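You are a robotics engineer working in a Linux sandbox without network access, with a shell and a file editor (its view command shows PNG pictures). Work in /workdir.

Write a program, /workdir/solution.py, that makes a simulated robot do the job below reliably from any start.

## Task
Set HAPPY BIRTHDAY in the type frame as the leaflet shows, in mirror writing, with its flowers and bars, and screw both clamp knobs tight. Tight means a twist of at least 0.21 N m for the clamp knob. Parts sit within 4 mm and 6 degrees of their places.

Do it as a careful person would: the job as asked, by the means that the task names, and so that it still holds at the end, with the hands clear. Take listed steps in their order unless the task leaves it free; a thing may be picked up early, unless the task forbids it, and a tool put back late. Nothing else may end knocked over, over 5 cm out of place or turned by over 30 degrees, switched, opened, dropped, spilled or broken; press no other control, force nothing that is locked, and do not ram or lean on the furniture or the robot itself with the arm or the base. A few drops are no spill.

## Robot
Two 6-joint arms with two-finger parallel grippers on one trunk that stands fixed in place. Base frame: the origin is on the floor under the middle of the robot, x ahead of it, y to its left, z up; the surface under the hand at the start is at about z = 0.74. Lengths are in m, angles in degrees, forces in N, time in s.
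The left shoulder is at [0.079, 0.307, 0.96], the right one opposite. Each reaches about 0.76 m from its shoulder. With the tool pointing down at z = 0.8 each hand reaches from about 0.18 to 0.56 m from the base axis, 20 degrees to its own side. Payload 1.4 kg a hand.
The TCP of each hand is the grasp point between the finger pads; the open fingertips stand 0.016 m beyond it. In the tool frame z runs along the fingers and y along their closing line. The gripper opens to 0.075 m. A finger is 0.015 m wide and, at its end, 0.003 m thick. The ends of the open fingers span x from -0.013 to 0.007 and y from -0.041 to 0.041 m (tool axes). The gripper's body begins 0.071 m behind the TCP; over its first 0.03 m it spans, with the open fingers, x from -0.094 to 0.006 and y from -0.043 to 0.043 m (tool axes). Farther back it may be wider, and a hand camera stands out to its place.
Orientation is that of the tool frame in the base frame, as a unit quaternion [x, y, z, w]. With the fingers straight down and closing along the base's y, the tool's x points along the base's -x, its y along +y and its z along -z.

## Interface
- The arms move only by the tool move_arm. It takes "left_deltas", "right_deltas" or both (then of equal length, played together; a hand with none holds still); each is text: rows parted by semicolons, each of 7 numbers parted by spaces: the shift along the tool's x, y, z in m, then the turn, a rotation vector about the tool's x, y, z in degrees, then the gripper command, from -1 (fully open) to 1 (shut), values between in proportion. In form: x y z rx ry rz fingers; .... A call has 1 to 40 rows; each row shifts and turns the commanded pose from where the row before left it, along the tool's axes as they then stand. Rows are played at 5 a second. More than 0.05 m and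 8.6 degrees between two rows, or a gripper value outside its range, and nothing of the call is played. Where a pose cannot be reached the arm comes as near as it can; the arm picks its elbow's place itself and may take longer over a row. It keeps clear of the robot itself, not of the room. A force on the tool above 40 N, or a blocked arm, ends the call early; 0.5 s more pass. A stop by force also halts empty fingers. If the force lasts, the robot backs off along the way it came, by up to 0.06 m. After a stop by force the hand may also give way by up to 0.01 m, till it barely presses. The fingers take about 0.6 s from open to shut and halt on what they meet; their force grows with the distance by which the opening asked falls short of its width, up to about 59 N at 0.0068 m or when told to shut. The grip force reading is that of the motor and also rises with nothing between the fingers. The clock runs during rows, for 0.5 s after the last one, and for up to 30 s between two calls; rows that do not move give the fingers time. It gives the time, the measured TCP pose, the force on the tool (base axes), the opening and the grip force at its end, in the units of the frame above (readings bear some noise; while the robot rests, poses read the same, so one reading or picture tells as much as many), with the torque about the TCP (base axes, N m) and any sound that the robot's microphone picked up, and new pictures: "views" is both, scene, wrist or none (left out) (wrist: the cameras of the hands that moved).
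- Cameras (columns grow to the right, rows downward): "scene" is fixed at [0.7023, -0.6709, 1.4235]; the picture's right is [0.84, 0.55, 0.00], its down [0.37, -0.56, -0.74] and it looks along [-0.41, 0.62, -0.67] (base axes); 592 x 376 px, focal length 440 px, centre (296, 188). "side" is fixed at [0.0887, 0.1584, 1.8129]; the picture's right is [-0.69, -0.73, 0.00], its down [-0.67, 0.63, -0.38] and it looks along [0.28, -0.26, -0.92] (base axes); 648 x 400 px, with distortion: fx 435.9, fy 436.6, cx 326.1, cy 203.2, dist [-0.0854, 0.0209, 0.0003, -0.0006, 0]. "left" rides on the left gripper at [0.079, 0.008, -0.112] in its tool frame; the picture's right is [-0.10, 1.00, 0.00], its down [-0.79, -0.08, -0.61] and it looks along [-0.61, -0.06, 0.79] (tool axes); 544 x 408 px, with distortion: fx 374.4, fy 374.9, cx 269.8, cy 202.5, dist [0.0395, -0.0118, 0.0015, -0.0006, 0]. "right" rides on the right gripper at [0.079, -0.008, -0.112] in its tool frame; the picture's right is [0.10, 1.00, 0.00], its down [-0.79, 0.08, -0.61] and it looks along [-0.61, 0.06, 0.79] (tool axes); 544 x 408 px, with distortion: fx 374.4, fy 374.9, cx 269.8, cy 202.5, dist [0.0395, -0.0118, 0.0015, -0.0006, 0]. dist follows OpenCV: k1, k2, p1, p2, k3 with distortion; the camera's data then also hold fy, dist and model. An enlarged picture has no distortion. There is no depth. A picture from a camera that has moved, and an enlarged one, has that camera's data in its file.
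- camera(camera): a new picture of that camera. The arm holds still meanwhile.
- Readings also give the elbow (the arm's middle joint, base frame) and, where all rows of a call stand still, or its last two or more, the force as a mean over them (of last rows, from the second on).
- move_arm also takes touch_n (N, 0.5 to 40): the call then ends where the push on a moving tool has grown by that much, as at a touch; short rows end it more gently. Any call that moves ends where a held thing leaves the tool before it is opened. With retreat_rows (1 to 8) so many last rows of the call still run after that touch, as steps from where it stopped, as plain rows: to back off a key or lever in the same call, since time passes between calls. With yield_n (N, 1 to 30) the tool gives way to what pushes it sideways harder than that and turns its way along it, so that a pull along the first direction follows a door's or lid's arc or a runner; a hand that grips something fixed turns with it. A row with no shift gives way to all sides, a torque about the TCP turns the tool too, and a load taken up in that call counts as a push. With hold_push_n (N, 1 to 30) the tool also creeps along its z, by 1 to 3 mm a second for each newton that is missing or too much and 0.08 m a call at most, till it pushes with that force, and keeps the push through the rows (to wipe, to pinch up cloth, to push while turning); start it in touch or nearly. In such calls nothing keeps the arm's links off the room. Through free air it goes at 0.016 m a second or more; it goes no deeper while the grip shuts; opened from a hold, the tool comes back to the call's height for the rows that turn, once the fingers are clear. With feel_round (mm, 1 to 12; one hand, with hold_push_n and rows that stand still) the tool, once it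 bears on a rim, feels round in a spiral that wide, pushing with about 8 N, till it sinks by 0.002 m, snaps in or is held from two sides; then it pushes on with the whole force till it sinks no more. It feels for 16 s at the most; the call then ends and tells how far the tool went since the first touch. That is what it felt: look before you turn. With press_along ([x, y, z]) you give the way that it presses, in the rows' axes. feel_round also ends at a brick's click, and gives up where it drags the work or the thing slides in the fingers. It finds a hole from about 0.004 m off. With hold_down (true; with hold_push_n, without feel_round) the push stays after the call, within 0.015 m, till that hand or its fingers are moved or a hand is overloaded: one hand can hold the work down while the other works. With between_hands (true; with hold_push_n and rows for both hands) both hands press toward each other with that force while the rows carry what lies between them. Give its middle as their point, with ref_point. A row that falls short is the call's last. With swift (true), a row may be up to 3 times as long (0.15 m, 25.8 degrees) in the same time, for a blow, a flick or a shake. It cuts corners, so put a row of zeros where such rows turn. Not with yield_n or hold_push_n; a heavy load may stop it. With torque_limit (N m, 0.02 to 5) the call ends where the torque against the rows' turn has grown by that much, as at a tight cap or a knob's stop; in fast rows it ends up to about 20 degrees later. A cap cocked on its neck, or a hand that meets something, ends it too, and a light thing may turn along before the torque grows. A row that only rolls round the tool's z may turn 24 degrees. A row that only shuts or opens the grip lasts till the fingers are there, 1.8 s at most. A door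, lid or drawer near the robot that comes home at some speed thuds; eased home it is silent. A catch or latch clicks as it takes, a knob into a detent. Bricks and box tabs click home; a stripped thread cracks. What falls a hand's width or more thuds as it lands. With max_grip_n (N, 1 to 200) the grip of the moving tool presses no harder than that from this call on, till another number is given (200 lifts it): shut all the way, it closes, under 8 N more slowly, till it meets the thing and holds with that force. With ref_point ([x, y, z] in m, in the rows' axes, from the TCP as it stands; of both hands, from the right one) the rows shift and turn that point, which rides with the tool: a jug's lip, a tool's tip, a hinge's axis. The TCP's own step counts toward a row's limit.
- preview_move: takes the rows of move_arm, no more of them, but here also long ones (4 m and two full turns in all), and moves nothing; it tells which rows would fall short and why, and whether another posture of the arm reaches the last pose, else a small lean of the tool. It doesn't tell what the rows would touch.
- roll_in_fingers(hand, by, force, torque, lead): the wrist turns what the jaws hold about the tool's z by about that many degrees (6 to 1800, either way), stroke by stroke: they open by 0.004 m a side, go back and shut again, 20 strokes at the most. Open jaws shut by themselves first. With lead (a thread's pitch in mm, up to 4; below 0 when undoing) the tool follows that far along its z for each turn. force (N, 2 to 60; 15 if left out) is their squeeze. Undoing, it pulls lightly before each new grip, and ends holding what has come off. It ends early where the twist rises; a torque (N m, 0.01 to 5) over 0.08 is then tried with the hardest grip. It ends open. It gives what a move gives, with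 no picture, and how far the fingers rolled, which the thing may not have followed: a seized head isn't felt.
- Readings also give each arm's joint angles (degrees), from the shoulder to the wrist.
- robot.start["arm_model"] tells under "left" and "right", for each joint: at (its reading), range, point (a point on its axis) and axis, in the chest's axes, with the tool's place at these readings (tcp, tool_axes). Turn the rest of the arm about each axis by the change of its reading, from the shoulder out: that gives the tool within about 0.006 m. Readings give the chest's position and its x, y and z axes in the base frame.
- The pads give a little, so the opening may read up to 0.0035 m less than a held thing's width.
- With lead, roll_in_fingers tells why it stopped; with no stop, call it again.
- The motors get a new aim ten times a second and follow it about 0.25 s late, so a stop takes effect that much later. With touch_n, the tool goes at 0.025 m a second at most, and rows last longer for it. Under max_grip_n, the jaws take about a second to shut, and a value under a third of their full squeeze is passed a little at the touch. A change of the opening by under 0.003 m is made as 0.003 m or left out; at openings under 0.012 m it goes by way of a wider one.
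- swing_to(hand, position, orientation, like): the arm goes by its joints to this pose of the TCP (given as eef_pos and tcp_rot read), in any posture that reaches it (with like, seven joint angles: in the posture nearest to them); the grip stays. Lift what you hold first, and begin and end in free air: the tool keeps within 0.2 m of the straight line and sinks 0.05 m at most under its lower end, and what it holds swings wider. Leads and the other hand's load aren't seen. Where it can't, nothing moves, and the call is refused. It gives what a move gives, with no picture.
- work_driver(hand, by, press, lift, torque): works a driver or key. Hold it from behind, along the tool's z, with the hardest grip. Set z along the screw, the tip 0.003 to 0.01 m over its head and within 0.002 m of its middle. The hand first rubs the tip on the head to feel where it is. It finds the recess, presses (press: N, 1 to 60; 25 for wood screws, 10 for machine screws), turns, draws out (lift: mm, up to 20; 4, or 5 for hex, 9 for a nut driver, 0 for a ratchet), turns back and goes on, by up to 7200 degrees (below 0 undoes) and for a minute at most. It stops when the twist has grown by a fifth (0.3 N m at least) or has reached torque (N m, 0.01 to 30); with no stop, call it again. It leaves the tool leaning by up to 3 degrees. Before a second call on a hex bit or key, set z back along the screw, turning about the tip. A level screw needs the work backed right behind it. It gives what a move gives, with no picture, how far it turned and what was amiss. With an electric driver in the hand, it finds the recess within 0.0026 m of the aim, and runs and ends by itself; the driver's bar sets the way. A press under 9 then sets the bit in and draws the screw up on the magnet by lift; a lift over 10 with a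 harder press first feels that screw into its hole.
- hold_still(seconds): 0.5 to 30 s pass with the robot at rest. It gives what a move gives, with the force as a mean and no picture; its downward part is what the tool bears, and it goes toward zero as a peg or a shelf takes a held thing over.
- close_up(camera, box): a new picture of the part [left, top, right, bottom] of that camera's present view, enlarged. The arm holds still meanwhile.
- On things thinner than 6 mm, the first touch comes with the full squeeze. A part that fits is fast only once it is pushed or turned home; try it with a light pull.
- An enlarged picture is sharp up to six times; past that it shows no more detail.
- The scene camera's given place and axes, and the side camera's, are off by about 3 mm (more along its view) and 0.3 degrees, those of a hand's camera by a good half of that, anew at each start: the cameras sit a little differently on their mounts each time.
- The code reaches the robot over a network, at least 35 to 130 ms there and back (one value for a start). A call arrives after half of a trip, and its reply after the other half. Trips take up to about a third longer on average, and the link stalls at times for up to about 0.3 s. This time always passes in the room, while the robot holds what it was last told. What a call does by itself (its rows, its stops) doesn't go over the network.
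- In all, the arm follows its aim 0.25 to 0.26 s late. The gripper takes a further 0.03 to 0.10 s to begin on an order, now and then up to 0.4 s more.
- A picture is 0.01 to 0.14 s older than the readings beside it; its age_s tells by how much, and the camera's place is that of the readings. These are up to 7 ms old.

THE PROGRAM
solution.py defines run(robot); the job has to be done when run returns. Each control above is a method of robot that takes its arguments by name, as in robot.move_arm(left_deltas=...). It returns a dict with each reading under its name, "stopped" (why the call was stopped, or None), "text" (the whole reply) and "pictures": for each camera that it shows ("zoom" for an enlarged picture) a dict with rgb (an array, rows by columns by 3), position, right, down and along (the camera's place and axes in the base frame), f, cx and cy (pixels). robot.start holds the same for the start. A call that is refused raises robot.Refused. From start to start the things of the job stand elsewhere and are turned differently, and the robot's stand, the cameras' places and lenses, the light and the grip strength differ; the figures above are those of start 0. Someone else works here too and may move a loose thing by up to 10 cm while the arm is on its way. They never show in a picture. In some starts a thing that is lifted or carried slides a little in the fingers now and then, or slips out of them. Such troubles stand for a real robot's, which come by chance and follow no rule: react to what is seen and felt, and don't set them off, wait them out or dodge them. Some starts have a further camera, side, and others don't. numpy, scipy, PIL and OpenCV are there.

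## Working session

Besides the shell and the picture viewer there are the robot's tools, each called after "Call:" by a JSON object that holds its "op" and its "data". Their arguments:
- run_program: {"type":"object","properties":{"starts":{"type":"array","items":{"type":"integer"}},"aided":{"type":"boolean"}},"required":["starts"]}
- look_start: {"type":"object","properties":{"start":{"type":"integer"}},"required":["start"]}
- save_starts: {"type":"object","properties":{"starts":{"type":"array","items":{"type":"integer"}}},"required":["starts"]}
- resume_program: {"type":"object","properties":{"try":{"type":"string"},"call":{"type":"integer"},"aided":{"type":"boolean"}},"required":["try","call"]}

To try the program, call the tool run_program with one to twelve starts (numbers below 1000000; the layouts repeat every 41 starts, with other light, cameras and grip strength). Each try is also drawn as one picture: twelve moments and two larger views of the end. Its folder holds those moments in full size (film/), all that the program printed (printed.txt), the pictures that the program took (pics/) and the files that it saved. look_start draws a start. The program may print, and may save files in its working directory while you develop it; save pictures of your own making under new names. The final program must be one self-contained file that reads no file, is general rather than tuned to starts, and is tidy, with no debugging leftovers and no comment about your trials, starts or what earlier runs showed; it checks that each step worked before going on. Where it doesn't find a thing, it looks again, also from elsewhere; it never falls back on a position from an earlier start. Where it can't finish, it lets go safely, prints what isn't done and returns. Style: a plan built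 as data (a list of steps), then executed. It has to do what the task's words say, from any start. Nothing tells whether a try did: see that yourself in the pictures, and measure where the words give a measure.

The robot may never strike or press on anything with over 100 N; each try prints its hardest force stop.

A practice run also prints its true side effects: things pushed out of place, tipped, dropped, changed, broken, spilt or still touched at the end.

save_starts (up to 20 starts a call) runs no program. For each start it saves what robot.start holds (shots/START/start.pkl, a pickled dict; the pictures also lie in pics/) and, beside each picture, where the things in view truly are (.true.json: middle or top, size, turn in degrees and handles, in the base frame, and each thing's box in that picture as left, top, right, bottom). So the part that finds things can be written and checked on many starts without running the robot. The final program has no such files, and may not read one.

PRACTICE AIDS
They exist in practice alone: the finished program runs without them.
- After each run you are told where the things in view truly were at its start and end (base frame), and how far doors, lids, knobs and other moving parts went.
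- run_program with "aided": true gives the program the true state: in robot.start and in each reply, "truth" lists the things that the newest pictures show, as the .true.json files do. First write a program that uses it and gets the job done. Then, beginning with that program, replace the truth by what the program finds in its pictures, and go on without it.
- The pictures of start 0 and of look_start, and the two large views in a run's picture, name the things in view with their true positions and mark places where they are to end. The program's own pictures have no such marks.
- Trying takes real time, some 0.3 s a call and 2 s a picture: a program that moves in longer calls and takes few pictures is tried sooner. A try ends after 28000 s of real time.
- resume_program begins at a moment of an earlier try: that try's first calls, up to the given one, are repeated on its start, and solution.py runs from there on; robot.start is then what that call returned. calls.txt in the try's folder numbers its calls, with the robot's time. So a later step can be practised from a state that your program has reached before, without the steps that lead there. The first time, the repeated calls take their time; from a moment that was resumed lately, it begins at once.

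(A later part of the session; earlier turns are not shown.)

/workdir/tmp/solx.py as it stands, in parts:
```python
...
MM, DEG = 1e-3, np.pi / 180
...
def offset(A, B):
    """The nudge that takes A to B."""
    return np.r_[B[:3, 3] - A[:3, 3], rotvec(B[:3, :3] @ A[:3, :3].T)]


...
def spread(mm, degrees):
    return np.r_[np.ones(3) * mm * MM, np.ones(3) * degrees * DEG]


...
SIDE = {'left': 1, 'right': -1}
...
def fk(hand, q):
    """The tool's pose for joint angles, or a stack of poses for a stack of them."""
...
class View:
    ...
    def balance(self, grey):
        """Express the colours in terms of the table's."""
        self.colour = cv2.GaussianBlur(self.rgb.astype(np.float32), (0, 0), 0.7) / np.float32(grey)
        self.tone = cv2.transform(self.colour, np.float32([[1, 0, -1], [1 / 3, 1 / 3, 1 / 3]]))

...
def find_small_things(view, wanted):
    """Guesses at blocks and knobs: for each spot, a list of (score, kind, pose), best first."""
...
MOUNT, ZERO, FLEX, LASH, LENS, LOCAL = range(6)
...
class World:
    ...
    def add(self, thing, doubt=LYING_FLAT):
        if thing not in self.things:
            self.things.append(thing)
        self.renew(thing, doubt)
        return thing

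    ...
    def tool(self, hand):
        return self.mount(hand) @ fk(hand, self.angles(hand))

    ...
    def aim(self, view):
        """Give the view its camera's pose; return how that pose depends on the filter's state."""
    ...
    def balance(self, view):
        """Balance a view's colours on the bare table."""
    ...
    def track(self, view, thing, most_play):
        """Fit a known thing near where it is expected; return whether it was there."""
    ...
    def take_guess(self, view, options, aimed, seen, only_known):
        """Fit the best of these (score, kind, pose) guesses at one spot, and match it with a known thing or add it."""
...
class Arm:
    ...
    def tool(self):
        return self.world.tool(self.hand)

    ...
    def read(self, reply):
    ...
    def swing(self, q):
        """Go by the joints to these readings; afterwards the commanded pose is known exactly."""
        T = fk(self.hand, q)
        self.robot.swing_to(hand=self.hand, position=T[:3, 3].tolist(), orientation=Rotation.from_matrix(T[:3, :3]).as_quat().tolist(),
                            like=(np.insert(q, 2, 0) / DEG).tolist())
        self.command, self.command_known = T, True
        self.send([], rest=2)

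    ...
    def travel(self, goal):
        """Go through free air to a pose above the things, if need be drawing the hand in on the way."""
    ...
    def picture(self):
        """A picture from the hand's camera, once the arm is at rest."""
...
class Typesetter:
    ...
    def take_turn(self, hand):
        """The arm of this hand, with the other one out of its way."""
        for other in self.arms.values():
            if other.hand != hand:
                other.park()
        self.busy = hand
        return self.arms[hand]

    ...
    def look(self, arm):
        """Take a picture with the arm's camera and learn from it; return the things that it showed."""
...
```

```bash
cd /workdir; sed -n 1,330p src/g_job.py
```

```text
# ---------------------------------------------------------------- the job

PITCH, KNOB_SEATED = 1.0 * MM, 21 * MM
EASY_MOVE = 5
# Readings of the twist (N m) hold up to 0.1 of the joints' friction, and tight is 0.21.
RUNNING_TWIST, TIGHT_TWIST, FULL_TWIST = 0.15, 0.32, 0.4


class Typesetter:
    def __init__(self, robot):
        self.robot, self.world = robot, World()
        self.arms = {hand: Arm(robot, self.world, hand) for hand in SIDE}
        self.planner, self.dice = Planner(self.world), np.random.default_rng(0)
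        self.busy, self.parts, self.lost_at, self.fallen = 'left', {}, {}, []

    def take_turn(self, hand):
        """The arm of this hand, with the other one out of its way."""
        for other in self.arms.values():
            if other.hand != hand:
                other.park()
        self.busy = hand
        return self.arms[hand]

    # Looking.

    def look(self, arm):
        """Take a picture with the arm's camera and learn from it; return the things that it showed."""
        view = arm.view = arm.picture()
        self.world.aim(view)
        tool = arm.tool
        margin = grid([-.0015, .0015], [-.0015, .002], [-.0015, .0015])
        view.cover(apply(tool, prism(rectangle(0.096, 0.14, (-0.042, 0)), -0.09, -0.056)))
        for s in (-1, 1):
            view.cover(apply(tool, ((FINGER[:, None] + margin).reshape(-1, 3) + Y * arm.width / 2) * [1, s, 1]))
        if arm.held:
            view.balance(self.world.grey[arm.hand])
            self.check_grasp(arm, view)
            for hull in arm.held.shape.hulls:
                view.cover(apply(tool @ arm.grasp, (hull[:, None] + margin).reshape(-1, 3)))
        self.world.balance(view)
        view.things = self.world.observe(view)
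        return view.things

    def check_grasp(self, arm, view):
        """See how the held thing lies between the fingers, and whether it has slid."""
        tool, thing = arm.tool, arm.held
        T = tool @ arm.first_grasp
        axes = carry(T[:3, 3] - apply(tool, TIP)) @ np.kron(np.eye(2), tool[:3, :3])
        pivot = 0.2 if thing.kind == 'knob' else 1
        stayed, slid = [fit_edges(view, thing.shape, T, axes @ np.diag((np.array(doubt) * spread(1, 1)) ** 2) @ axes.T, play, Solids([]))
                        for doubt, play in (([0.8, 0.8, 0.6, 0.4, pivot, 0.4], 2 * MM), ([4, 1.2, 4, 0.8, 7 * pivot, 0.8], 9 * MM))]
        shares = [fit.share if fit is not None and fit.count >= 15 else 0 for fit in (stayed, slid)]
        self.log('  grasp', [fit and ((offset(arm.first_grasp, inv(tool) @ fit.T) / spread(1, 1)).round(1), round(float(fit.share), 2)) for fit in (stayed, slid)])
        if shares[1] > max(0.55, shares[0] + 0.12):
            arm.grasp = arm.first_grasp = inv(tool) @ slid.T
            arm.grasp_share = shares[1]
        elif shares[0] > max(0.5, arm.grasp_share - 0.05):
            arm.grasp, arm.grasp_share = inv(tool) @ stayed.T, max(shares[0], arm.grasp_share)

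    def scan(self, points, weights, heights, earlier=()):
        """Look from wherever shows the most weight of these points, from another side than the earlier views; return the view."""
        world, best, centre = self.world, (0, None, None), weights @ points / weights.sum()
        for hand, arm in self.arms.items():
            n = 1500
            targets = points[self.dice.choice(len(points), n, p=weights / weights.sum())]
            yaws, leans, tilts = self.dice.uniform([-180, -25, -25], [180, 45, 25], (n, 3)).T * DEG
            poses = np.array([downward(np.zeros(3), yaw, lean) @ turn(tilt * X) for yaw, lean, tilt in zip(yaws, leans, tilts)])
            sight = poses[:, :3, :3] @ [-0.45, 0, 0.893]
            eyes = targets + sight * (self.dice.uniform(*heights, n) / sight[:, 2])[:, None]
            poses[:, :3, 3] = eyes - poses[:, :3, :3] @ HAND_CAMERA[hand][:3, 3]
            costs = world.strain(hand, poses) + abs(world.angles_for(hand, poses) - world.angles(hand)).max(1) + 3 * (hand != self.busy)
            bulk, blind = arm.bulk()[::3], arm.blind_view()
            for k in np.flatnonzero(np.isfinite(costs))[:150]:
                body = apply(poses[k], bulk)
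                if body[:, 2].min() > world.cruise + 0.005 and world.easel.gap(body).min() > 0.035 and (body[:, 1] * SIDE[hand]).min() > -0.25:
                    blind.T = poses[k] @ HAND_CAMERA[hand]
                    gain = weights @ (self.shown(blind, points) * np.minimum(blind.detail(points), 1 / heights[0] / 3)) / (1 + costs[k] / 12)
                    gain *= min([1] + [np.linalg.norm(unit(blind.eye - centre) - unit(view.eye - centre)) for view in earlier])
                    best = max(best, (gain, hand, poses[k]), key=lambda option: option[0])
        if not best[0]:
            raise Trouble('there is no place left to look from')
        arm = self.take_turn(best[1])
        arm.rise()
        arm.opening = 0.0
        arm.travel(best[2])
        self.look(arm)
        return arm.view

    def shown(self, view, points):
        corners = points[:, None] + grid([-0.018, 0.018], [-0.018, 0.018], [0])
        return view.shows(corners).all(1) & (view.detail(points) > 0.7) & ~self.world.easel.hide(points, view.eye, 0.01)

    def overview(self):
        """The view from the fixed camera."""
        picture = self.robot.camera(camera='scene')['pictures']['scene']
        view = View(picture, 'scene')
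        view.T = camera_pose(picture)
        self.world.balance(view)
        return view

    def search(self, found, near=None, most=30):
        """Scan the table till found() holds, first round the point near and where stray wood shows; return whether it holds."""
        world, centre, sightings = self.world, self.world.frame.T[:3, 3], []
        points = grid(*[np.arange(a, b, 0.025) for a, b in WORK_AREA.T], [TABLE + 0.015])
        points = points[(points[:, 0] > centre[0] - 0.22) & (remoteness(points) < 0.77) & (world.easel.gap(points) > 0.01)]
        weights, interest = np.exp(-(np.linalg.norm(points - centre, axis=1) / 0.48) ** 4), np.full(len(points), 12.0)
        if near is not None:
            weights += 50 * np.exp(-((points - near)[:, :2] ** 2).sum(1) / 0.08 ** 2)
        for k in range(most):
            if found():
                break
            view = view if k else self.overview()
            sightings.append((view.eye, world.wood(view)))
            hinted = np.linalg.norm(points[:, None] - world.strays(sightings), axis=2).min(1, initial=1) < 0.03
            self.log('scan', dict(world.lacking()), hinted.sum())
            view = self.scan(points, weights + hinted * interest, (0.24, 0.34) if k < 15 and near is None else (0.2, 0.3))
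            shown = self.shown(view, points)
            weights[shown] *= 0.15
            interest[shown & hinted] *= 0.5
        return found()

    def inspect(self, things):
        """Look at these things from close above; return the pose of each as it would be if it need not lie flat."""
        poses = dict.fromkeys(things)
        for _ in range(3):
            left = [thing for thing in things if poses[thing] is None]
            if left:
                points = np.vstack([apply(t.T, np.linspace(t.shape.corners.min(0), t.shape.corners.max(0), 5)[::4 if t.shape.radius < 0.05 else 1])
                                    for t in left])
                view = self.scan(points, np.ones(len(points)), (0.17, 0.27))
                poses.update({thing: self.world.fit_freely(view, thing) for thing in left})
        return poses

    def locate(self, kind):
        """Find a thing that may lie anyhow by its colours, and view it from all sides; return its pose and whether it lies flat."""
        world, known, witnesses = self.world, list(self.world.things), []
        near = self.lost_at.get(kind, world.frame.T[:3, 3])
        points = grid(*[np.arange(a, b, 0.006) for a, b in WORK_AREA.T], TABLE + np.arange(9, 45, 7) * MM)
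        points = points[world.easel.gap(points) > 0.01]
        signs, spots = np.zeros((0, len(points))), grid(*[np.arange(a + 0.04, b - 0.08, 0.025) for a, b in WORK_AREA.T], [TABLE + 0.015])
        weights, centre = np.exp(-np.linalg.norm((spots - near)[:, :2], axis=1) / 0.05), None
        favour = 0.7 + 0.3 * np.exp(-np.linalg.norm(points - near, axis=1) / 0.15)
        for _ in range(32):
            if centre is None:
                view = self.scan(spots, weights, (0.2, 0.3))
                weights[self.shown(view, spots)] *= 0.1
            else:
                view = self.scan(centre + grid([-0.02, 0.02], [-0.02, 0.02], [0]) * (2 if kind in LONG else 0.5), np.ones(4),
                                 (0.15, 0.25), [w.view for w in sharp])
            for thing in [t for t in world.things if t.kind == kind and t not in known]:
                world.remove(thing)
            witnesses.append(Witness(view, [t for t in world.things if t.sure], world.easel))
            signs = np.vstack([signs, witnesses[-1].signs(kind, points)])
            count = np.isfinite(signs).sum(0)
            support = np.exp(np.nansum(np.log(signs + 0.03), 0) / np.maximum(count, 1)) * (1 - 0.3 ** count) * favour
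            k = next(k for k in np.argsort(-support) if 0 < witnesses[-1].room.gap(points[k:k + 1]) < (0.025 if points[k, 2] > TABLE + 0.02 else 9))
            centre = points[k] if support[k] > 0.17 else None
            sharp = [w for w, sign in zip(witnesses, signs[:, k]) if sign > 0.1 and w.view.detail(points[k]) > 0.8]
            self.log('  locate', kind, points[k], round(support[k], 2), signs[:, k].round(2))
            if centre is not None and len(sharp) >= 4:
                found = find_pose(sharp[-6:], kind, centre, world.floor(centre))
                if found:
                    self.lost_at[kind] = centre
                    return found
                favour *= 1 - 0.7 * np.exp(-((points - centre)[:, :2] ** 2).sum(1) / 0.03 ** 2)
        raise Trouble(f'no {kind} was found')

    # Handling.

    def pick(self, arm, thing, grip, opening):
        """Close in on the thing, grip it and lift it."""
        self.lost_at[thing.kind] = thing.middle
        arm.rise()
        arm.opening = opening
        arm.travel(arm.above(thing.T @ grip.T))
        first_try, thing.failures = not thing.failures, (*thing.failures, thing.T @ grip.T)
        if thing not in self.look(arm) and (first_try or not thing.sure) and not grip.rough:
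            thing.missed = 1
            raise Trouble(f'the {thing.kind} is not where it was')
        if not np.isfinite(self.planner.taking(thing.T, grip, thing)[0]):
            raise Trouble(f'something is in the way of the {thing.kind}')
        arm.glide(thing.T @ grip.T)
        seen = self.look(arm)
        self.log('  pick miss', thing in seen, (offset(thing.T @ grip.T, arm.tool) / spread(1, 1)).round(1))
        if arm.settle(thing.T @ grip.T, np.array([1.5, 1.5, 1.2, 2, 2, 2]) * spread(1, 1), TIP) > 4.5:
            raise Trouble(f'the hand does not get to the {thing.kind}')
        self.log('  pick set ', (offset(thing.T @ grip.T, arm.tool) / spread(1, 1)).round(1))
        grasp = inv(arm.tool) @ thing.T
        arm.fingers(0, max_grip_n=200)
        self.log('  width', arm.width, grip.width, arm.reply[arm.hand + '_grip_force'])
        if not (6 * MM if grip.rough else grip.width - 2.8 * MM) < arm.width < grip.width + 2 * MM:
            arm.fingers(opening)
            thing.missed = 1
            raise Trouble(f'the fingers did not close on the {thing.kind}')
        self.world.remove(thing)
        thing.failures = ()
        grasp = shift(apply(grasp, grip.T[:3, 3]) * [1, 0, 1]) @ inv(grip.T)
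        arm.take(thing, squared(grasp, thing.kind, arm.width) if grip.rough else grasp)
        arm.rise()
        self.look(arm)

    def lower(self, arm, seat, tolerance=np.array([1, 1.5, 1.5, 1, 2, 1.5])):
        """Bring the held thing into its seat."""
        world = self.world

        def tool_at(T):
            return world.frame.T @ T @ inv(arm.grasp)

        arm.travel(arm.above(tool_at(seat.clear[0])))
        self.look(arm)
        for T in seat.clear:
            if abs(offset(arm.tool, tool_at(T))[:3]).max() > 2 * MM:
                arm.glide(tool_at(T), pace=6 * MM)
                self.look(arm)
            self.log('  put miss', (offset(world.frame.T @ T, arm.tool @ arm.grasp) / spread(1, 1)).round(1))
            miss = arm.settle(tool_at(T), tolerance * spread(1, 1) * (1 if T is seat.clear[-1] else 1.6), arm.grasp[:3, 3])
            self.log('  put set ', (offset(world.frame.T @ T, arm.tool @ arm.grasp) / spread(1, 1)).round(1))
            if miss > 3.5:
                raise Trouble(f'the {arm.held.kind} does not get to its place')
        arm.glide(*map(tool_at, seat.touch), pace=4 * MM, touching=True)
        self.log('  put down', (offset(world.frame.T @ seat.touch[-1], arm.tool @ arm.grasp) / spread(1, 1)).round(1))

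    def put(self, arm, seat, rough=False):
        """Bring the held thing into its seat and let go; return whether it is seen to lie there."""
        world, thing = self.world, arm.held
        self.lower(arm, seat)
        if thing.placed and apply(world.in_frame(arm.tool @ arm.grasp), thing.shape.corners)[:, 2].min() > BED + 6.5 * MM:
            raise Trouble(f'the {thing.kind} does not go down into the frame')
        arm.fingers(arm.width + 2 * MM + 2 * seat.release)
        thing.T, thing.merit = world.frame.T @ seat.home, 1.0
        self.lost_at[thing.kind] = thing.middle
        world.add(thing, np.r_[2.5 * MM, 2.5 * MM, LYING_FLAT[2:5], (4 if rough else 1) * min(5 * DEG, 2 * MM / thing.shape.radius)])
        if seat.shove:
            arm.glide(shift(seat.shove * world.frame.T[:3, 0] + 1.5 * MM * (Y + Z)) @ arm.tool, pace=5 * MM, touching=True, rest=1)
            arm.glide(shift(-4 * MM * world.frame.T[:3, 0]) @ arm.tool, rest=0, touching=True)
        if rough:
            arm.glide(arm.tool @ shift(-15 * MM * Z), rest=0, touching=True)
        arm.rise()
        seen = thing in self.look(arm)
        self.log('  lies', seen, (offset(world.frame.T @ seat.home, thing.T) / spread(1, 1)).round(1))
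        return seen

    def lay_down(self, arm):
        """Lay the held thing on a free part of the table, as upright as the grasp allows; return whether it is seen to stand there."""
        planner, thing, grip = self.planner, arm.held, Grip(inv(arm.grasp), arm.width, 0)
        thing.placed = False
        seats = sorted(planner.set_downs(thing, arm.hand, grip, planner.free_spots(thing), arm.tool[:3, 3]), key=lambda s: s[0])
        if not seats:
            raise Trouble(f'there is no place to lay the {thing.kind} down')
        _, seat = min(seats[:25], key=lambda s: s[0] + planner.putting(s[1], grip, thing) + 3 * self.dice.random())
        self.log('lay down', thing.kind, round(_, 1), (self.world.frame.T @ seat.home)[:2, 3], seat.home[2, :3].round(2), seat.clear[0][2, :3].round(2))
        return self.put(arm, seat, True) and seat.home[2, 2] > 0.9

    def stroke(self, stroke, moved, degrees):
        """Make a stroke that moves these things by their ways and may turn them so far; return the things seen afterwards."""
        arm, start = self.take_turn(stroke.hand), shift(stroke.start) @ stroke.T
        arm.rise()
        arm.opening = 0.0
        arm.travel(arm.above(start))
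        self.look(arm)
        arm.glide(start)
        if arm.settle(start, spread(1.5, 3), TIP) > 4:
            raise Trouble('the fingers do not get to the start of their stroke')
        self.log('  stroke from', (offset(start, arm.tool) / spread(1, 1)).round(1))
        ends = [shift(p - stroke.press * Z) @ stroke.T for p in (stroke.start, stroke.end)]
        arm.glide(*ends[not stroke.press:], pace=5 * MM, touching=True)
        self.log('  stroked', (offset(shift(stroke.end) @ stroke.T, arm.tool) / spread(1, 1)).round(1))
        arm.glide(shift(4 * MM * unit(stroke.start - stroke.end) + stroke.press * Z) @ arm.tool, touching=True, rest=0)
        for thing, way in moved.items():
            thing.T = shift(way) @ thing.T
            self.world.loosen(thing, 2 + np.linalg.norm(way) / MM / 10, min(degrees, 3 * MM / thing.shape.radius / DEG))
        arm.rise()
        return self.look(arm)

    def push(self, start, end, moved):
        """Push with shut fingertips from one point of the frame to another."""
        stroke = self.planner.pushing(*apply(self.world.frame.T, np.array([start, end])))
        self.log('push', stroke.cost, stroke.hand)
        if stroke.hand is None:
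            raise Trouble('there is no room to push')
        self.stroke(stroke, moved, 4)

    def bring_in(self, thing, move):
        """Make this move with a thing that lies badly for the hands, or draw it nearer if that is the easier way."""
        stroke = self.planner.drawing(thing) if move is None or move.cost > EASY_MOVE else Stroke(np.inf)
        self.log('bring in', thing.kind, thing.T[:2, 3], move and (round(move.cost, 1), move.hand, (move.T @ move.grip.T)[:3, 2], round(move.grip.cost, 1)),
                 stroke.hand and (round(stroke.cost, 1), stroke.hand, stroke.T[:3, 3], stroke.way, stroke.T[:3, 2], stroke.T[:3, 0]))
        if stroke.hand and (move is None or stroke.cost < move.cost - EASY_MOVE):
            self.lost_at[thing.kind] = thing.middle + stroke.way
            thing.failures += (stroke.T,)
            thing.missed = thing not in self.stroke(stroke, {thing: stroke.way}, 15)
            thing.failures = thing.failures[:-1]
        elif move:
            self.make(move, True)
        else:
            raise Trouble(f'the {thing.kind} is out of reach')

    def take_for(self, kind, seat):
        """Get a thing of this kind into a hand that can bring it into the seat; return that arm."""
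        world = self.world
        for _ in range(10):
            if not self.search(lambda: world.loose(kind), self.lost_at.get(kind), 16):
                self.rescue(kind)
                continue
            move = self.planner.plan(world.loose(kind), seat, self.busy)
            if move is None or move.seat is None:
                thing = move.thing if move else world.loose(kind)[0]
                self.bring_in(thing, self.planner.cheapest(self.planner.rough_moves(thing), None))
                continue
            self.log('move', kind, move.hand, 'cost %.1f' % move.cost, 'direct' if move.seat is seat else 'relay', move.T[:2, 3], move.grip.T[:3, 3] / MM, move.grip.T[:3, 2], move.opening)
            arm = self.make(move, move.seat is not seat)
            if arm.held:
                return arm
        raise Trouble(f'the {kind} could not be taken')

    def make(self, move, relay):
        arm, move.thing.T = self.take_turn(move.hand), move.T
        self.pick(arm, move.thing, move.grip, move.opening)
        if relay:
            move.thing.missed = not (self.lay_down(arm) if move.grip.rough else self.put(arm, move.seat))
        return arm

    def rescue(self, kind):
        """Find a fallen thing and turn it over, grip by grip, till it stands upright on the table."""
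        world, failures = self.world, (np.eye(4),)
        for _ in range(8):
            T, lies_flat = self.locate(kind)
            self.log('located', kind, lies_flat, apply(T, SHAPES[kind].middle), T[2, :3].round(2), round(heading(T) / DEG), find_pose.note)
            if lies_flat and world.floor(T[:3, 3]) == TABLE and (abs(T[2, 2]) if kind == 'bar' else T[2, 2]) > 0.9:
                return
```

```bash
cd /workdir; sed -n 331,640p src/g_job.py
```

```text
            doubt = spread(1.5, 2 * MM / SHAPES[kind].radius / DEG) * ([1, 1, 0.3, 0.3, 0.3, 1] if lies_flat else 1)
            thing = world.add(Thing(kind, T, 1.0, failures=failures), doubt)
            try:
                move = self.planner.righting(thing)
                self.log('righting', move and (round(move.cost, 1), move.hand, move.grip.cost, (T @ move.grip.T)[:3, 2].round(2), move.seat.home[2, :3].round(2), move.seat.clear[0][2, :3].round(2)))
                self.make(move, True) if move else self.bring_in(thing, None)
            finally:
                world.remove(thing)
        raise Trouble(f'the {kind} does not come upright')

    def let_go(self):
        """After trouble: lift the hands clear, and lay down on the table whatever they still hold."""
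        self.arms[self.busy].command_known = False
        for arm in self.arms.values():
            if arm.dropped:
                self.lost_at[arm.dropped] = arm.tool[:3, 3]
                self.fallen, arm.dropped = self.fallen + [arm.dropped] * (arm.dropped not in self.fallen), None
            if arm.held:
                arm.fingers(0)
            elif arm.width > 6 * MM and not arm.opening:
                arm.fingers(arm.width + 10 * MM)
            arm.rise()
            thing = arm.held
            if thing and (not self.lay_down(arm) or thing.kind in self.fallen):
                self.world.remove(thing)
                self.fallen += [thing.kind] * (thing.kind not in self.fallen)

    def recover(self):
        self.let_go()
        while self.fallen:
            self.rescue(self.fallen[0])
            self.fallen.pop(0)

    # The steps.

    def find_frame(self):
        """Find the frame and the leaflet behind it, from well above the table."""
        for arm in self.arms.values():
            arm.swing(ik(arm.hand, arm.home()))
        for x, y, yaw, hand in itertools.product((0.38, 0.3), (0.17, 0.06), (60, 30), SIDE):
            arm = self.take_turn(hand)
            arm.opening = 0.0
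            arm.travel(downward([x, y * SIDE[hand], 0.93], -yaw * DEG * SIDE[hand], -5 * DEG))
            self.look(arm)
            if self.world.frame_guess is not None:
                break
        else:
            raise Trouble('the type frame was not found')
        frame, found = self.world.frame_guess, []
        for hand, lean in ((arm.hand, 35), *itertools.product(SIDE, (45, 25))):
            arm = self.take_turn(hand)
            arm.travel(downward([frame[0, 3] - 0.06, frame[1, 3] + 0.06 * SIDE[hand], 0.98], -15 * DEG * SIDE[hand], lean * DEG))
            self.look(arm)
            found.append(find_leaflet(arm.view, frame))
            if found[-1][0] > 0.55:
                break
        self.world.easel = EASEL.at(max(found, key=lambda entry: entry[0])[1])
        for _ in range(8):
            if self.world.frame is None:
                points = apply(self.world.frame_guess, grid([-0.08, 0, 0.08], [-0.1, 0, 0.1], [BED]))
                self.scan(points, self.dice.uniform(0.5, 1, len(points)), (0.27, 0.38))
        if self.world.frame is None:
            raise Trouble('the type frame was not seen clearly')
        self.log('frame', self.world.frame.T[:3, 3], 'easel', [(m, T[:2, 3], heading(T)) for m, T in found])

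    def find_parts(self):
        self.search(lambda: not self.world.lacking(), most=20)
        self.world.found_at = [thing.T[:2, 3] for thing in self.world.things]

    def fetch_far_parts(self):
        """While the frame is empty the hand can reach low over it: bring in the parts that lie behind it."""
        world, planner = self.world, self.planner
        for _ in range(24):
            for thing in [t for t in world.things if not t.sure]:
                self.search(lambda: not world.lacking()[thing.kind], thing.middle, 4)
            far = [thing for kind in STOCK for thing in world.loose(kind) if world.in_frame(thing.T)[0, 3] > 0 and planner.takeable(thing) > 6]
            if not far:
                break
            self.bring_in(far[0], planner.cheapest(planner.rough_moves(far[0]), None))

    def set_part(self, name, kind, seat, place):
        """Bring a part into its seat in the frame and make sure that it lies flat there."""
        arm = self.take_for(kind, seat)
        thing, thing.placed, thing.place = arm.held, True, place
        self.planner.failed_grips.append(inv(arm.grasp))
        seen = self.put(arm, seat) and kind not in LONG
        if not (seen or self.lies_flat(thing) or self.lies_flat(thing)):
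            self.world.remove(thing)
            self.fallen.append(kind)
            raise Trouble(f'the {kind} does not lie flat in the frame')
        self.parts[name], self.planner.failed_grips = thing, []

    def lies_flat(self, thing):
        """Whether a close look shows the thing flat on the frame's bed."""
        T, corners = self.inspect([thing])[thing], thing.shape.corners
        self.log('  inspected', T is not None and apply(self.world.in_frame(T), corners[corners[:, 2] == 0])[:, 2].max() - BED, (offset(thing.place, self.world.in_frame(thing.T)) / spread(1, 1)).round(1))
        return T is not None and apply(self.world.in_frame(T), corners[corners[:, 2] == 0])[:, 2].max() < BED + 4.5 * MM

    def outline(self, name):
        """A part's corners, in the frame's axes."""
        thing = self.parts[name]
        return apply(self.world.in_frame(thing.T), thing.shape.corners)

    def lay_bar(self, row, x):
        """Lay a spacing bar at x, or as far short of it as the arms need."""
        if row:
            face = min(self.outline(name)[:, 0].min() for name in self.parts) - BAR[1] / 2
            seats = [bar_seat(face, gap * MM, 0) for gap in (5, 8, 11, 14, 17, 20) if face - gap * MM > -0.035 or gap == 5]
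        else:
            seats = [bar_seat(x, 4.5 * MM, 13.5 * MM)] + [bar_seat(x, gap * MM, 0) for gap in (12, 20, 28)]
        costs = [self.planner.seat_cost('bar', seat) + (3 if row else 4) * k for k, seat in enumerate(seats)]
        self.log('bar seats', costs)
        self.set_part(('bar', row), 'bar', seats[np.argmin(costs)], flat(x, 0, np.pi / 2, BED))

    def set_block(self, row, k, x, y):
        kind, bar = ROWS[row][k], self.world.in_frame(self.parts['bar', row].T)
        face = bar[0, 3] + (y - bar[1, 3]) * bar[0, 0] / bar[1, 0] - BAR[1] / 2
        backed = face > x + DEPTH / 2 - 4 * MM
        gap = max(0, self.outline((row, k - 1))[:, 1].max() - (y - WIDTH[kind] / 2)) if k else 0
        height = 13 if k == len(ROWS[row]) - 1 else 6 if k else 4
        seat = block_seat(face - DEPTH / 2, y, gap + 4 * MM, height * MM, (16 if backed else 13) * MM)
        self.set_part((row, k), kind, seat, flat(x, y, -np.pi / 2, BED))

    def shortfall(self, name):
        """How far a part lies short of its place toward the far rail, at its worst corner."""
        thing = self.parts[name]
        return apply(thing.place, thing.shape.corners)[:, 0].min() - self.outline(name)[:, 0].min()

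    def push_up(self, names, allowed):
        """Push those of these parts that lie short toward the far rail, with all that is before them."""
        for _ in range(2 * len(names) + 3):
            name = max(names, key=self.shortfall)
            thing, corners = self.parts[name], self.outline(name)
            self.log('short', [round(self.shortfall(n) / MM, 1) for n in names])
            if self.shortfall(name) < allowed:
                return
            y = corners[:, 1].mean()
            if thing.kind == 'bar':
                y += np.clip(8 * (corners[corners[:, 1] < y, 0].min() - corners[corners[:, 1] > y, 0].min()), -0.04, 0.04)
            home = apply(thing.place, thing.shape.corners)[:, 0].min()
            moved = {t: (self.world.frame.T @ t.place - t.T)[:3, 3] * X for t in self.parts.values() if t is thing or t.place[0, 3] > home + 0.02}
            self.push([corners[:, 0].min() - 11 * MM, y, BED + 7 * MM], [home + 4 * MM, y, BED + 7 * MM], moved)
            self.inspect([thing])
        raise Trouble('the type does not close up')

    def lay_clamp(self, x):
        self.set_part('clamp', 'clamp', clamp_seat(x), flat(x, 0, np.pi / 2, BED))

    def roll(self, arm, stud, tool, yaws, heights, **options):
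        """Turn the hand about a stud, from the first of these headings and heights of the knob to the second."""
        n = int(abs(yaws[1] - yaws[0]) / (7.5 * DEG)) + 3
        arm.follow([self.world.angles_for(arm.hand, self.world.frame.T @ flat(*stud, np.interp(s, (0, 1), yaws), np.interp(s, (0, 1), heights)) @ tool)
                    for s in eased(n)], **options)

    def start_knob(self, k):
        """Press a knob onto its stud and turn it till a light pull shows that the thread has caught."""
        world, stud = self.world, STUDS[k]
        arm = self.take_for('knob', knob_seat(stud))
        for aside in grid([0, -1, 1], [0, -1, 1])[[0, 0, 1, 2, 3, 6, 0]] * 1.2 * MM:
            yaws = self.planner.swivel(arm.hand, stud, inv(arm.grasp))
            seat = knob_seat(stud + aside, yaws[0])
            self.lower(arm, seat, np.array([0.6, 0.6, 1.5, 1, 1, 4]))
            self.log('knob pressed', np.array(yaws) / DEG, world.in_frame(arm.tool @ arm.grasp)[:3, 3] / MM)
            self.roll(arm, stud, inv(arm.grasp), yaws, [seat.touch[0][2, 3]] * 2, touching=True)
            low = arm.tool
            arm.glide(shift(7 * MM * Z) @ low, pace=3 * MM, touching=True)
            self.log('knob pulled', world.in_frame(low @ arm.grasp)[:3, 3] / MM, (arm.tool - low)[:3, 3] / MM, arm.reply[arm.hand + '_contact_force'])
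            if (arm.tool - low)[2, 3] < 3 * MM and world.in_frame(low @ arm.grasp)[2, 3] < STUD_TOP - MM:
                thing, thing.placed, thing.T = arm.held, True, world.frame.T @ flat(*stud, 0, STUD_TOP - 5 * MM)
                arm.glide(low, pace=3 * MM, touching=True, rest=0)
                arm.fingers(2 * (KNOB_RADIUS + seat.release))
                self.parts['knob', k] = world.add(thing, np.r_[0.3 * MM, 0.3 * MM, 1.5 * MM, LYING_FLAT[3:5], DEG])
                return
        raise Trouble('the knob does not catch on its stud')

    def grip_knob(self, arm, k, tool, yaw, force, look):
        """Take hold of a knob on its stud with the hand at this heading; return the knob's height."""
        world, stud, thing = self.world, STUDS[k], self.parts['knob', k]
        height, opening = world.in_frame(thing.T)[2, 3], 2 * KNOB_RADIUS + 12 * MM
        goal = world.frame.T @ flat(*stud, yaw, height) @ tool
        now = world.in_frame(arm.tool @ inv(tool))
        if arm.opening > 2 * KNOB_RADIUS and np.linalg.norm(now[:3, 3] - [*stud, height]) < 0.01 and now[2, 2] > np.cos(4 * DEG):
            arm.opening = opening
            self.roll(arm, stud, tool, (yaw + 0.3 - (yaw + 0.3 - heading(now)) % (2 * np.pi), yaw), [height] * 2, rest=1)
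            arm.command_known = False
        else:
            arm.rise()
            arm.opening = opening
            arm.travel(arm.above(goal))
            self.look(arm)
            arm.glide(goal)
        if look:
            seen = thing in self.look(arm)
            height = max(POST_TOP, world.in_frame(thing.T)[2, 3])
            self.log('  knob seen', seen, (world.in_frame(thing.T)[:3, 3] / MM).round(1))
        miss = arm.settle(world.frame.T @ flat(*stud, yaw, height) @ tool, np.array([1.8, 1.8, 1.8, 2, 2, 5]) * spread(1, 1), TIP)
        arm.fingers(0, max_grip_n=force)
        self.log('  knob grip', miss, arm.width)
        if abs(arm.width - 2 * KNOB_RADIUS) > 3 * MM:
            raise Trouble('the fingers did not close on the knob')
        return height

    def tighten_knob(self, k):
        """Run a knob down stroke by stroke till it resists; then draw it up in small steps with the full grip, reading the twist."""
        world, stud, thing = self.world, STUDS[k], self.parts['knob', k]
        options = [(cost + SWITCH_COST * (hand != self.busy), hand, grip.T) for hand in SIDE
                   for cost, grip in zip(self.planner.final_grips(hand, thing, knob_seat(stud)), GRIPS['knob'])]
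        _, hand, tool = min(options, key=lambda option: option[0])
        arm, (first, last), resists = self.take_turn(hand), self.planner.swivel(hand, stud, tool), False
        for count in range(int(8 * 2 * np.pi / (first - last)) + 5):
            height = self.grip_knob(arm, k, tool, first, 200 if resists else 35, resists or count % 2 == 0)
            yaws, twists = np.arange(first, max(last, first - 70 * DEG), -4 * DEG) if resists else np.linspace(first, last, 4), [0]
            for step in zip(yaws, yaws[1:]):
                self.roll(arm, stud, tool, step, [height - 0.5 * MM] * 2, touching=True, rest=0)
                twists.append(arm.reply[hand + '_ft_torque'][2])
                if min(twists[-2:]) > FULL_TWIST if resists else twists[-1] > RUNNING_TWIST:
                    break
            self.log('stroke', resists, round(height / MM, 1), np.array([first, step[1]]) / DEG, twists[1:], arm.width)
            arm.fingers(2 * KNOB_RADIUS + 12 * MM)
            if resists and max(map(min, twists, twists[1:])) > TIGHT_TWIST and height < KNOB_SEATED + 2 * MM:
                return arm.rise()
            thing.T = shift(-min(PITCH * (first - step[1]) / (2 * np.pi), height - POST_TOP) * Z) @ thing.T
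            world.cov[world.slots[thing][2], world.slots[thing][2]] += (0.4 * MM) ** 2
            resists = max(twists) > RUNNING_TWIST
        raise Trouble('the knob does not come tight')

    def proof_read(self):
        """See that every part lies flat in its place."""
        parts = {thing for thing in self.parts.values() if thing.place is not None}
        for thing in parts:
            self.world.loosen(thing, 1, 0.7 * MM / thing.shape.radius / DEG)
        unseen, views = {thing for thing in parts if thing.kind in WIDTH}, []
        while unseen and len(views) < 4:
            points = np.array([thing.middle for thing in unseen])
            views.append(self.scan(points, np.ones(len(points)), (0.2, 0.28), views))
            unseen -= views[-1].things
        misses = {thing: offset(thing.place, self.world.in_frame(thing.T)) for thing in parts}
        self.log('proof', [(thing.kind, *(misses[thing][[0, 1, 5]] / [MM, MM, DEG]).round(1)) for thing in parts if np.linalg.norm(misses[thing][:2]) > 1.5 * MM], [t.kind for t in unseen])
        for thing, miss in misses.items():
            if thing in unseen or np.linalg.norm(miss[:3]) > 4 * MM or abs(miss[5]) > 6 * DEG:
                raise Trouble(f'the {thing.kind} is not in its place')

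    def finish(self):
        for arm in self.arms.values():
            arm.park()


def make_plan():
    """The steps, each as its description, its method and that method's arguments."""
    steps = [('find the type frame', Typesetter.find_frame, ()), ('find the parts', Typesetter.find_parts, ()),
             ('fetch the parts behind the frame', Typesetter.fetch_far_parts, ())]
    x = INSIDE[0]
    for row, text in enumerate(ROWS):
        steps.append((f'lay spacing bar {row + 1}', Typesetter.lay_bar, (row, x - BAR[1] / 2)))
        if row:
            steps.append(('close up the first row', Typesetter.push_up, ([('bar', row)], 1.5 * MM)))
        x, y = x - BAR[1] - DEPTH, -INSIDE[1]
        for k, kind in enumerate(text):
            steps.append((f'set {kind} of {text}', Typesetter.set_block, (row, k, x + DEPTH / 2, y + WIDTH[kind] / 2)))
            y += WIDTH[kind]
    steps += [('close up the second row', Typesetter.push_up, ([(1, k) for k in range(len(ROWS[1]))], 2 * MM)),
              ('lay the clamp bar', Typesetter.lay_clamp, (x - CLAMP[1] / 2,))]
    for k in range(len(STUDS)):
        steps += [(f'start knob {k + 1} on its stud', Typesetter.start_knob, (k,)), (f'screw knob {k + 1} tight', Typesetter.tighten_knob, (k,))]
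    return steps + [('check the forme', Typesetter.proof_read, ()), ('take the hands clear', Typesetter.finish, ())]


PLAN = make_plan()
ATTEMPTS = 7


def carry_out(job, step):
    """Do one step, recovering and trying again after trouble; return the last trouble if it stays undone."""
    _, method, arguments = step
    job.arms[job.busy].command_known, trouble = False, None
    for _ in range(ATTEMPTS):
        try:
            if trouble:
                job.recover()
            return method(job, *arguments)
        except (Trouble, job.robot.Refused) as error:
            job.log('TROUBLE', step[0], error)
            trouble = error
    return trouble


def run(robot):
    job = Typesetter(robot)
    for k, step in enumerate(PLAN):
        job.log('==', step[0])
        trouble = carry_out(job, step)
        if trouble:
            carry_out(job, ('let go', Typesetter.let_go, ()))
            carry_out(job, PLAN[-1])
            print(f'Stopped: {trouble}. Not done: ' + '; '.join(text for text, _, _ in PLAN[k:]) + '.')
            return
    print('The type is set and both knobs are tight.')
```

Call:
{"op": "resume_program", "data": {"try": "031_start12", "call": 251}}

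```text
start 12: the program ran to its end; ended at 457 s after 47 calls; force stops 0; side effects: none; picture: runs/038_start12/film.png
truly, at the start (base frame, m): flower type block middle [0.298, -0.29, 0.752], turned 49.0 degrees; letter h type block middle [0.505, -0.138, 0.752], turned -65.0 degrees; letter a type block middle [0.709, 0.298, 0.752], turned 61.0 degrees; letter p type block middle [0.567, 0.089, 0.752], turned -60.0 degrees; letter p type block middle [0.239, 0.059, 0.752], turned -114.0 degrees; letter y type block middle [0.511, 0.213, 0.752], turned -121.0 degrees; flower type block middle [0.271, 0.005, 0.752], turned -162.0 degrees; letter b type block middle [0.338, 0.471, 0.752], turned -43.0 degrees; letter i type block middle [0.286, -0.058, 0.752], turned -177.0 degrees; letter r type block middle [0.316, 0.238, 0.752], turned -75.0 degrees; letter t type block middle [0.286, -0.202, 0.752], turned 109.0 degrees; letter h type block middle [0.478, 0.28, 0.752], turned 126.0 degrees; letter d type block middle [0.565, -0.022, 0.752], turned 135.0 degrees; letter a type block middle [0.433, 0.439, 0.752], turned -45.0 degrees; letter y type block middle [0.395, 0.187, 0.752], turned 84.0 degrees; spacing bar middle [0.564, 0.213, 0.747], turned -88.0 degrees
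truly, at the end (base frame, m): flower type block middle [0.458, 0.116, 0.758], turned 91.0 degrees; letter h type block middle [0.505, -0.138, 0.752], turned -65.0 degrees; letter a type block middle [0.559, 0.357, 0.752], turned 151.0 degrees; letter p type block middle [0.458, 0.07, 0.758], turned -90.0 degrees; letter p type block middle [0.458, 0.051, 0.758], turned -90.0 degrees; letter y type block middle [0.511, 0.213, 0.752], turned -121.0 degrees; flower type block middle [0.458, -0.018, 0.758], turned -90.0 degrees; letter b type block middle [0.338, 0.471, 0.752], turned -43.0 degrees; letter i type block middle [0.286, -0.058, 0.752], turned -177.0 degrees; letter r type block middle [0.316, 0.238, 0.752], turned -75.0 degrees; letter t type block middle [0.286, -0.202, 0.752], turned 109.0 degrees; letter h type block middle [0.458, 0.006, 0.758], turned 90.0 degrees; letter d type block middle [0.565, -0.022, 0.752], turned 135.0 degrees; letter a type block middle [0.458, 0.029, 0.758], turned -90.0 degrees; letter y type block middle [0.458, 0.091, 0.758], turned -90.0 degrees; spacing bar middle [0.564, 0.213, 0.747], turned -88.0 degrees
29 s
```

```bash
cd /workdir; cat runs/038_start12/out.txt | cut -c1-260
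```

```text
 253   427 z 0.807 3 q [ 5.6 51.4 70.7 65.3 91.1 95.1] cmd [50. 70. 65.] cam [-1.5  0.4  0.5 -0.2 -0.1 -0.2] [-0.4, 0.0, -1.3]
 256   430 z 0.812 4 q [ 5.6 51.4 70.7 74.3 91.1 95.1] cmd [50. 70. 75.] cam [-0.5 -0.8 -0.4  0.3 -0.3 -0.1] [0.3, 0.1, -1.9]
 259   432 z 0.816 6 q [ 5.6 51.3 70.7 79.  91.1 95. ] cmd [50. 70. 80.] cam [-0.4  0.3 -0.1 -0.1 -0.3 -0.1] [2.2, -1.1, -0.6]
 262   434 z 0.822 5 q [ 5.6 51.3 70.6 83.2 91.2 95. ] cmd [50. 70. 84.] cam [-0.5  0.4  0.2 -0.1 -0.3 -0.1] [0.5, 0.6, -1.7]
 265   436 z 0.827 5 q [ 5.6 51.3 70.6 86.3 91.1 95. ] cmd [50. 70. 87.] cam [-0.6  0.5  0.1 -0.1 -0.4 -0.1] [-0.9, 0.3, -2.4]
 268   438 z 0.819 6 q [ 5.6 51.3 70.5 80.7 91.1 95. ] cmd [50. 70. 80.] cam [-0.4  0.3  0.1 -0.1 -0.3 -0.1] [-0.3, 0.4, -1.6]
 271   441 z 0.843 0 q [-5.1 60.6 44.6 60.8 91.2  0.5] cmd [62. 45. 60.] cam [0. 0. 0. 0. 0. 0.] [-1.6, 0.2, 1.1]
 274   443 z 0.823 0 q [-5.1 67.8 35.1 62.9 91.2  0.5] cmd [69. 36. 62.] cam [0. 0. 0. 0. 0. 0.] [-0.4, -0.1, 1.7]
 277   445 z 0.817 0 q [-5.1 70.7 30.7 64.7 91.2  0.5] cmd [72. 31. 64.] cam [0. 0. 0. 0. 0. 0.] [-1.9, -0.7, 1.8]
 280   447 z 0.809 1 q [-5.1 73.9 26.2 65.7 91.2  0.5] cmd [75. 27. 65.] cam [-5.4  1.   0.7 -0.   1.8  0.4] [0.6, -0.4, 0.5]
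 283   449 z 0.802 2 q [-5.1 75.9 23.7 66.4 91.2  0.5] cmd [77. 24. 66.] cam [-7.3  0.9  0.9 -0.1  2.4  0.5] [0.3, 0.5, 1.2]
 288   452 z 0.802 2 q [-5.2 71.5 32.  63.3 91.2  0.4] cmd [72. 31. 64.] cam [-4.4  0.6  1.1  0.   1.3  0.6] [-5.0, -0.5, -0.1]
 291   454 z 0.800 2 q [-5.1 69.4 37.1 61.4 91.2  0.4] cmd [69. 36. 62.] cam [-3.3  1.4  0.9 -0.1  1.   0.3] [-4.1, -0.9, -0.5]
 294   456 z 0.809 2 q [-5.1 63.6 46.3 59.3 91.2  0.4] cmd [62. 45. 60.] cam [-1.8  2.   0.8 -0.1  0.6  0.1] [-0.5, 0.4, -2.4]
```

```bash
cd /workdir; ls runs/031_start18/s*.pkl | head -5; grep -m3 -n "frame" runs/031_start18/out.txt | cut -c1-250; ls runs/031_start19/s*.pkl | head -5; grep -m3 -n "frame" runs/031_start19/out.txt | cut -c1-250; cat dev/resume.py; cat dev/rec.py | head -80
```

```text
runs/031_start18/s0000.pkl
runs/031_start18/s0008.pkl
runs/031_start18/s0036.pkl
runs/031_start18/s0056.pkl
runs/031_start18/s0082.pkl
1:   0     0 == find the type frame
2:   8    14 frame [0.463 0.095 0.74 ] easel [(np.float64(0.7009693946034851), array([0.689, 0.099]), np.float64(-0.0763581547747519))]
15:  36    86 == fetch the parts behind the frame
runs/031_start19/s0000.pkl
runs/031_start19/s0017.pkl
runs/031_start19/s0036.pkl
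runs/031_start19/s0058.pkl
runs/031_start19/s0085.pkl
1:   0     0 == find the type frame
2:  17    41 frame [ 0.458 -0.053  0.74 ] easel [(np.float64(0.6927054986326451), array([0.677, 0.029]), np.float64(-0.03272492347489368))]
11:  36    91 == fetch the parts behind the frame

def run(robot):
    t0=_time.time();rec=_Rec(robot)
    try:
        job,k=_load(rec,open('/workdir/tmp/resume.txt').read().split()[0])
        for a in job.arms.values(): a.__dict__.setdefault('dropped',None)
        exec(open('/workdir/tmp/hook.py').read(),globals(),{'job':job,'k':k})
    except Exception: _log(rec,_tb.format_exc());print(_tb.format_exc()[-300:])
    print('%.0f s'%(_time.time()-t0))
def steps(job,a,b):
    for step in PLAN[a:b]:
        job.log('==',step[0])
        t=carry_out(job,step)
        if t: print('stopped',t);return

import pickle as _pickle, time as _time, traceback as _tb, os as _os
np.set_printoptions(precision=3,suppress=True,linewidth=200)
def _thin(r):
    return {**r,'pictures':{k:{**p,'rgb':None} for k,p in r.get('pictures',{}).items()}}
class _Rec:
    def __init__(s,robot):
        s._r=robot;s.start=robot.start;s.Refused=robot.Refused;s.n=0;s.clock=0
        s._f=None if type(robot).__name__=='Fake' else open('log.pkl','wb')
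        if s._f: _pickle.dump(_thin(robot.start),s._f)
    def __getattr__(s,name):
        fn=getattr(s._r,name)
        def call(**kw):
            try: r=fn(**kw)
            except s.Refused as e:
                if s._f: _pickle.dump((name,kw,{'refused':str(e)}),s._f)
                s.n+=1;_log(s,'REFUSED',name,str(e)[:200]);raise
            if s._f: _pickle.dump((name,kw,_thin(r)),s._f);s._f.flush()
            s.n+=1;s.clock=r.get('clock',s.clock)
            if r.get('stopped'): _log(s,'STOPPED',name,r['stopped'])
            return r
        return call
_out=None
EASEL_CORNERS=np.array([[x, y, z] for y in (-LEAFLET[0] / 2, LEAFLET[0] / 2) for x, z in ((-0.003, 0), (0.15, 0), (0.15, 0.265))])
_at=Solids.at
def _at2(s,T):
    if s is EASEL: World.easel_T=T
    return _at(s,T)
Solids.at=_at2
def _log(robot,*a):
    global _out
    if _out is None: _out=open('out.txt','w')
    print('%4d %5.0f'%(getattr(robot,'n',0),getattr(robot,'clock',0)),*a,file=_out,flush=True)
Typesetter.log=lambda self,*a:_log(self.robot,*a)
def _overlay(view,items,k=2):
    im=cv2.resize(view.rgb,None,fx=k,fy=k,interpolation=cv2.INTER_CUBIC)
    edge=cv2.morphologyEx(cv2.resize(view.free,None,fx=k,fy=k),cv2.MORPH_GRADIENT,np.ones((2,2)))>0
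    im[edge]=(90,90,255)
    free,view.free=view.free,np.ones_like(view.free)
    for shape,T,col in items:
        e=seen_edges(view,shape,T,Solids([]))
        if len(e[0]):
            for p in view.pixels(apply(T,e[0])): cv2.circle(im,tuple(int(x) for x in ((p+.5)*k-.5)*16),16,col,-1,cv2.LINE_AA,4)
    view.free=free
    return im
_look=Typesetter.look
def _look2(self,arm,*a,**k):
    seen=_look(self,arm,*a,**k);view=arm.view
    items=[(t.shape,t.T,(0,255,0) if t in seen else (255,0,0)) for t in self.world.things if view.detail(t.middle)>.4 and abs(view.pixels(t.middle[None])[0]-view.centre).max()<(700 if t.shape.radius>.05 else 330)]
    if arm.held: items.append((arm.held.shape,arm.tool@arm.grasp,(0,255,255)))
    im=_overlay(view,items)
    if self.world.easel.bodies and hasattr(self.world,'easel_T'):
        for p in view.pixels(apply(self.world.easel_T,outline_points(EASEL_CORNERS,.01))): cv2.circle(im,tuple(int(x) for x in np.clip(p*2,-9,9999)),2,(255,0,255),-1)
    cv2.imwrite('o%04d.jpg'%self.robot.n,im[...,::-1],[cv2.IMWRITE_JPEG_QUALITY,85])
    return seen
Typesetter.look=_look2
```

```bash
cd /workdir; cat > tmp/hook.py <<'EOF'
def probe(job, arm, tag):
    import copy
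    w = job.world
    keep = copy.deepcopy((w.cov, w.errors, [t.T for t in w.things], [t.missed for t in w.things])); things = list(w.things)
    view = arm.picture(); w.aim(view); w.balance(view); T0 = view.T; e0 = w.errors[arm.hand][LOCAL].copy()
    i = w.slots[arm.hand].reshape(6, 6)[LOCAL]; w.cov[i, i] += (2 * DEG) ** 2
    seen = set()
    for o in find_small_things(view, lambda p: True): w.take_guess(view, o, T0, seen, True)
    for t in w.things:
        if t not in seen and w.track(view, t, 25 * MM): seen.add(t)
    job.log(tag, len(seen), 'q', (arm.q / DEG).round(1), 'cam', (offset(T0, view.T) / spread(1, 1)).round(1), 'dq', ((w.errors[arm.hand][LOCAL] - e0) / DEG).round(1))
    w.cov, w.errors = keep[:2]
    for t, T, m in zip(things, *keep[2:]): t.T, t.missed = T, m
globals()['probe'] = probe

def more(job):
    r = job.robot.hold_still(seconds=0.5)
    for a in job.arms.values(): a.read(r); a.command_known = False
    for hand in SIDE:
        arm = job.take_turn(hand); arm.opening = 0.0
        def Q(e, pitch):
            for roll in (108, -108):
                qs = np.array([[0, l, e, pitch - l - e, 90, roll] for l in np.arange(10, 80, 0.5)]) * DEG
                T = fk(hand, qs); k = abs(T[:, 2, 3] - 0.89).argmin()
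                if T[k, 1, 0] * SIDE[hand] > 0: return qs[k]
        arm.travel(fk(hand, Q(95, 170)))
        for k in range(2): job.look(arm)
        for e in (95, 75, 60, 46, 37, 31, 27, 24, 31, 46):
            arm.swing(Q(e, 165))
            probe(job, arm, hand + ' z %.3f' % arm.tool[2, 3])
        arm.swing(Q(90, 170))
more(job)
EOF
echo /workdir/runs/031_start18/s0036.pkl > tmp/resume.txt
```

```text
(no output)
```

Call:
{"op": "resume_program", "data": {"try": "031_start18", "call": 36}}

```text
start 18: the program ran to its end; ended at 168 s after 77 calls; force stops 0; side effects: none; picture: runs/039_start18/film.png
truly, at the start (base frame, m): flower type block middle [0.393, -0.114, 0.752], turned 170.0 degrees; letter h type block middle [0.407, -0.178, 0.752], turned -42.0 degrees; letter a type block middle [0.346, 0.251, 0.752], turned -170.0 degrees; letter p type block middle [0.314, 0.118, 0.752], turned 154.0 degrees; letter p type block middle [0.47, -0.19, 0.752], turned 17.0 degrees; letter y type block middle [0.311, 0.065, 0.752], turned 61.0 degrees; flower type block middle [0.505, 0.34, 0.752], turned -176.0 degrees; letter b type block middle [0.598, 0.185, 0.752], turned -140.0 degrees; letter i type block middle [0.276, -0.097, 0.752], turned 39.0 degrees; letter r type block middle [0.403, 0.295, 0.752], turned 142.0 degrees; letter t type block middle [0.52, -0.055, 0.752], turned 53.0 degrees; letter h type block middle [0.313, 0.324, 0.752], turned 15.0 degrees; letter d type block middle [0.3, -0.023, 0.752], turned 47.0 degrees; letter a type block middle [0.703, 0.352, 0.752], turned -52.0 degrees; letter y type block middle [0.489, -0.308, 0.752], turned -49.0 degrees; spacing bar middle [0.595, 0.408, 0.747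], turned -100.0 degrees
truly, at the end (base frame, m): flower type block middle [0.393, -0.114, 0.752], turned 170.0 degrees; letter h type block middle [0.407, -0.178, 0.752], turned -42.0 degrees; letter a type block middle [0.346, 0.251, 0.752], turned -170.0 degrees; letter p type block middle [0.314, 0.118, 0.752], turned 154.0 degrees; letter p type block middle [0.47, -0.19, 0.752], turned 17.0 degrees; letter y type block middle [0.311, 0.065, 0.752], turned 61.0 degrees; flower type block middle [0.505, 0.34, 0.752], turned -176.0 degrees; letter b type block middle [0.598, 0.185, 0.752], turned -140.0 degrees; letter i type block middle [0.276, -0.097, 0.752], turned 39.0 degrees; letter r type block middle [0.403, 0.295, 0.752], turned 142.0 degrees; letter t type block middle [0.52, -0.055, 0.752], turned 53.0 degrees; letter h type block middle [0.313, 0.324, 0.752], turned 15.0 degrees; letter d type block middle [0.3, -0.023, 0.752], turned 47.0 degrees; letter a type block middle [0.703, 0.352, 0.752], turned -52.0 degrees; letter y type block middle [0.489, -0.308, 0.752], turned -49.0 degrees; spacing bar middle [0.595, 0.408, 0.747], turned -100.0 degrees
61 s
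```

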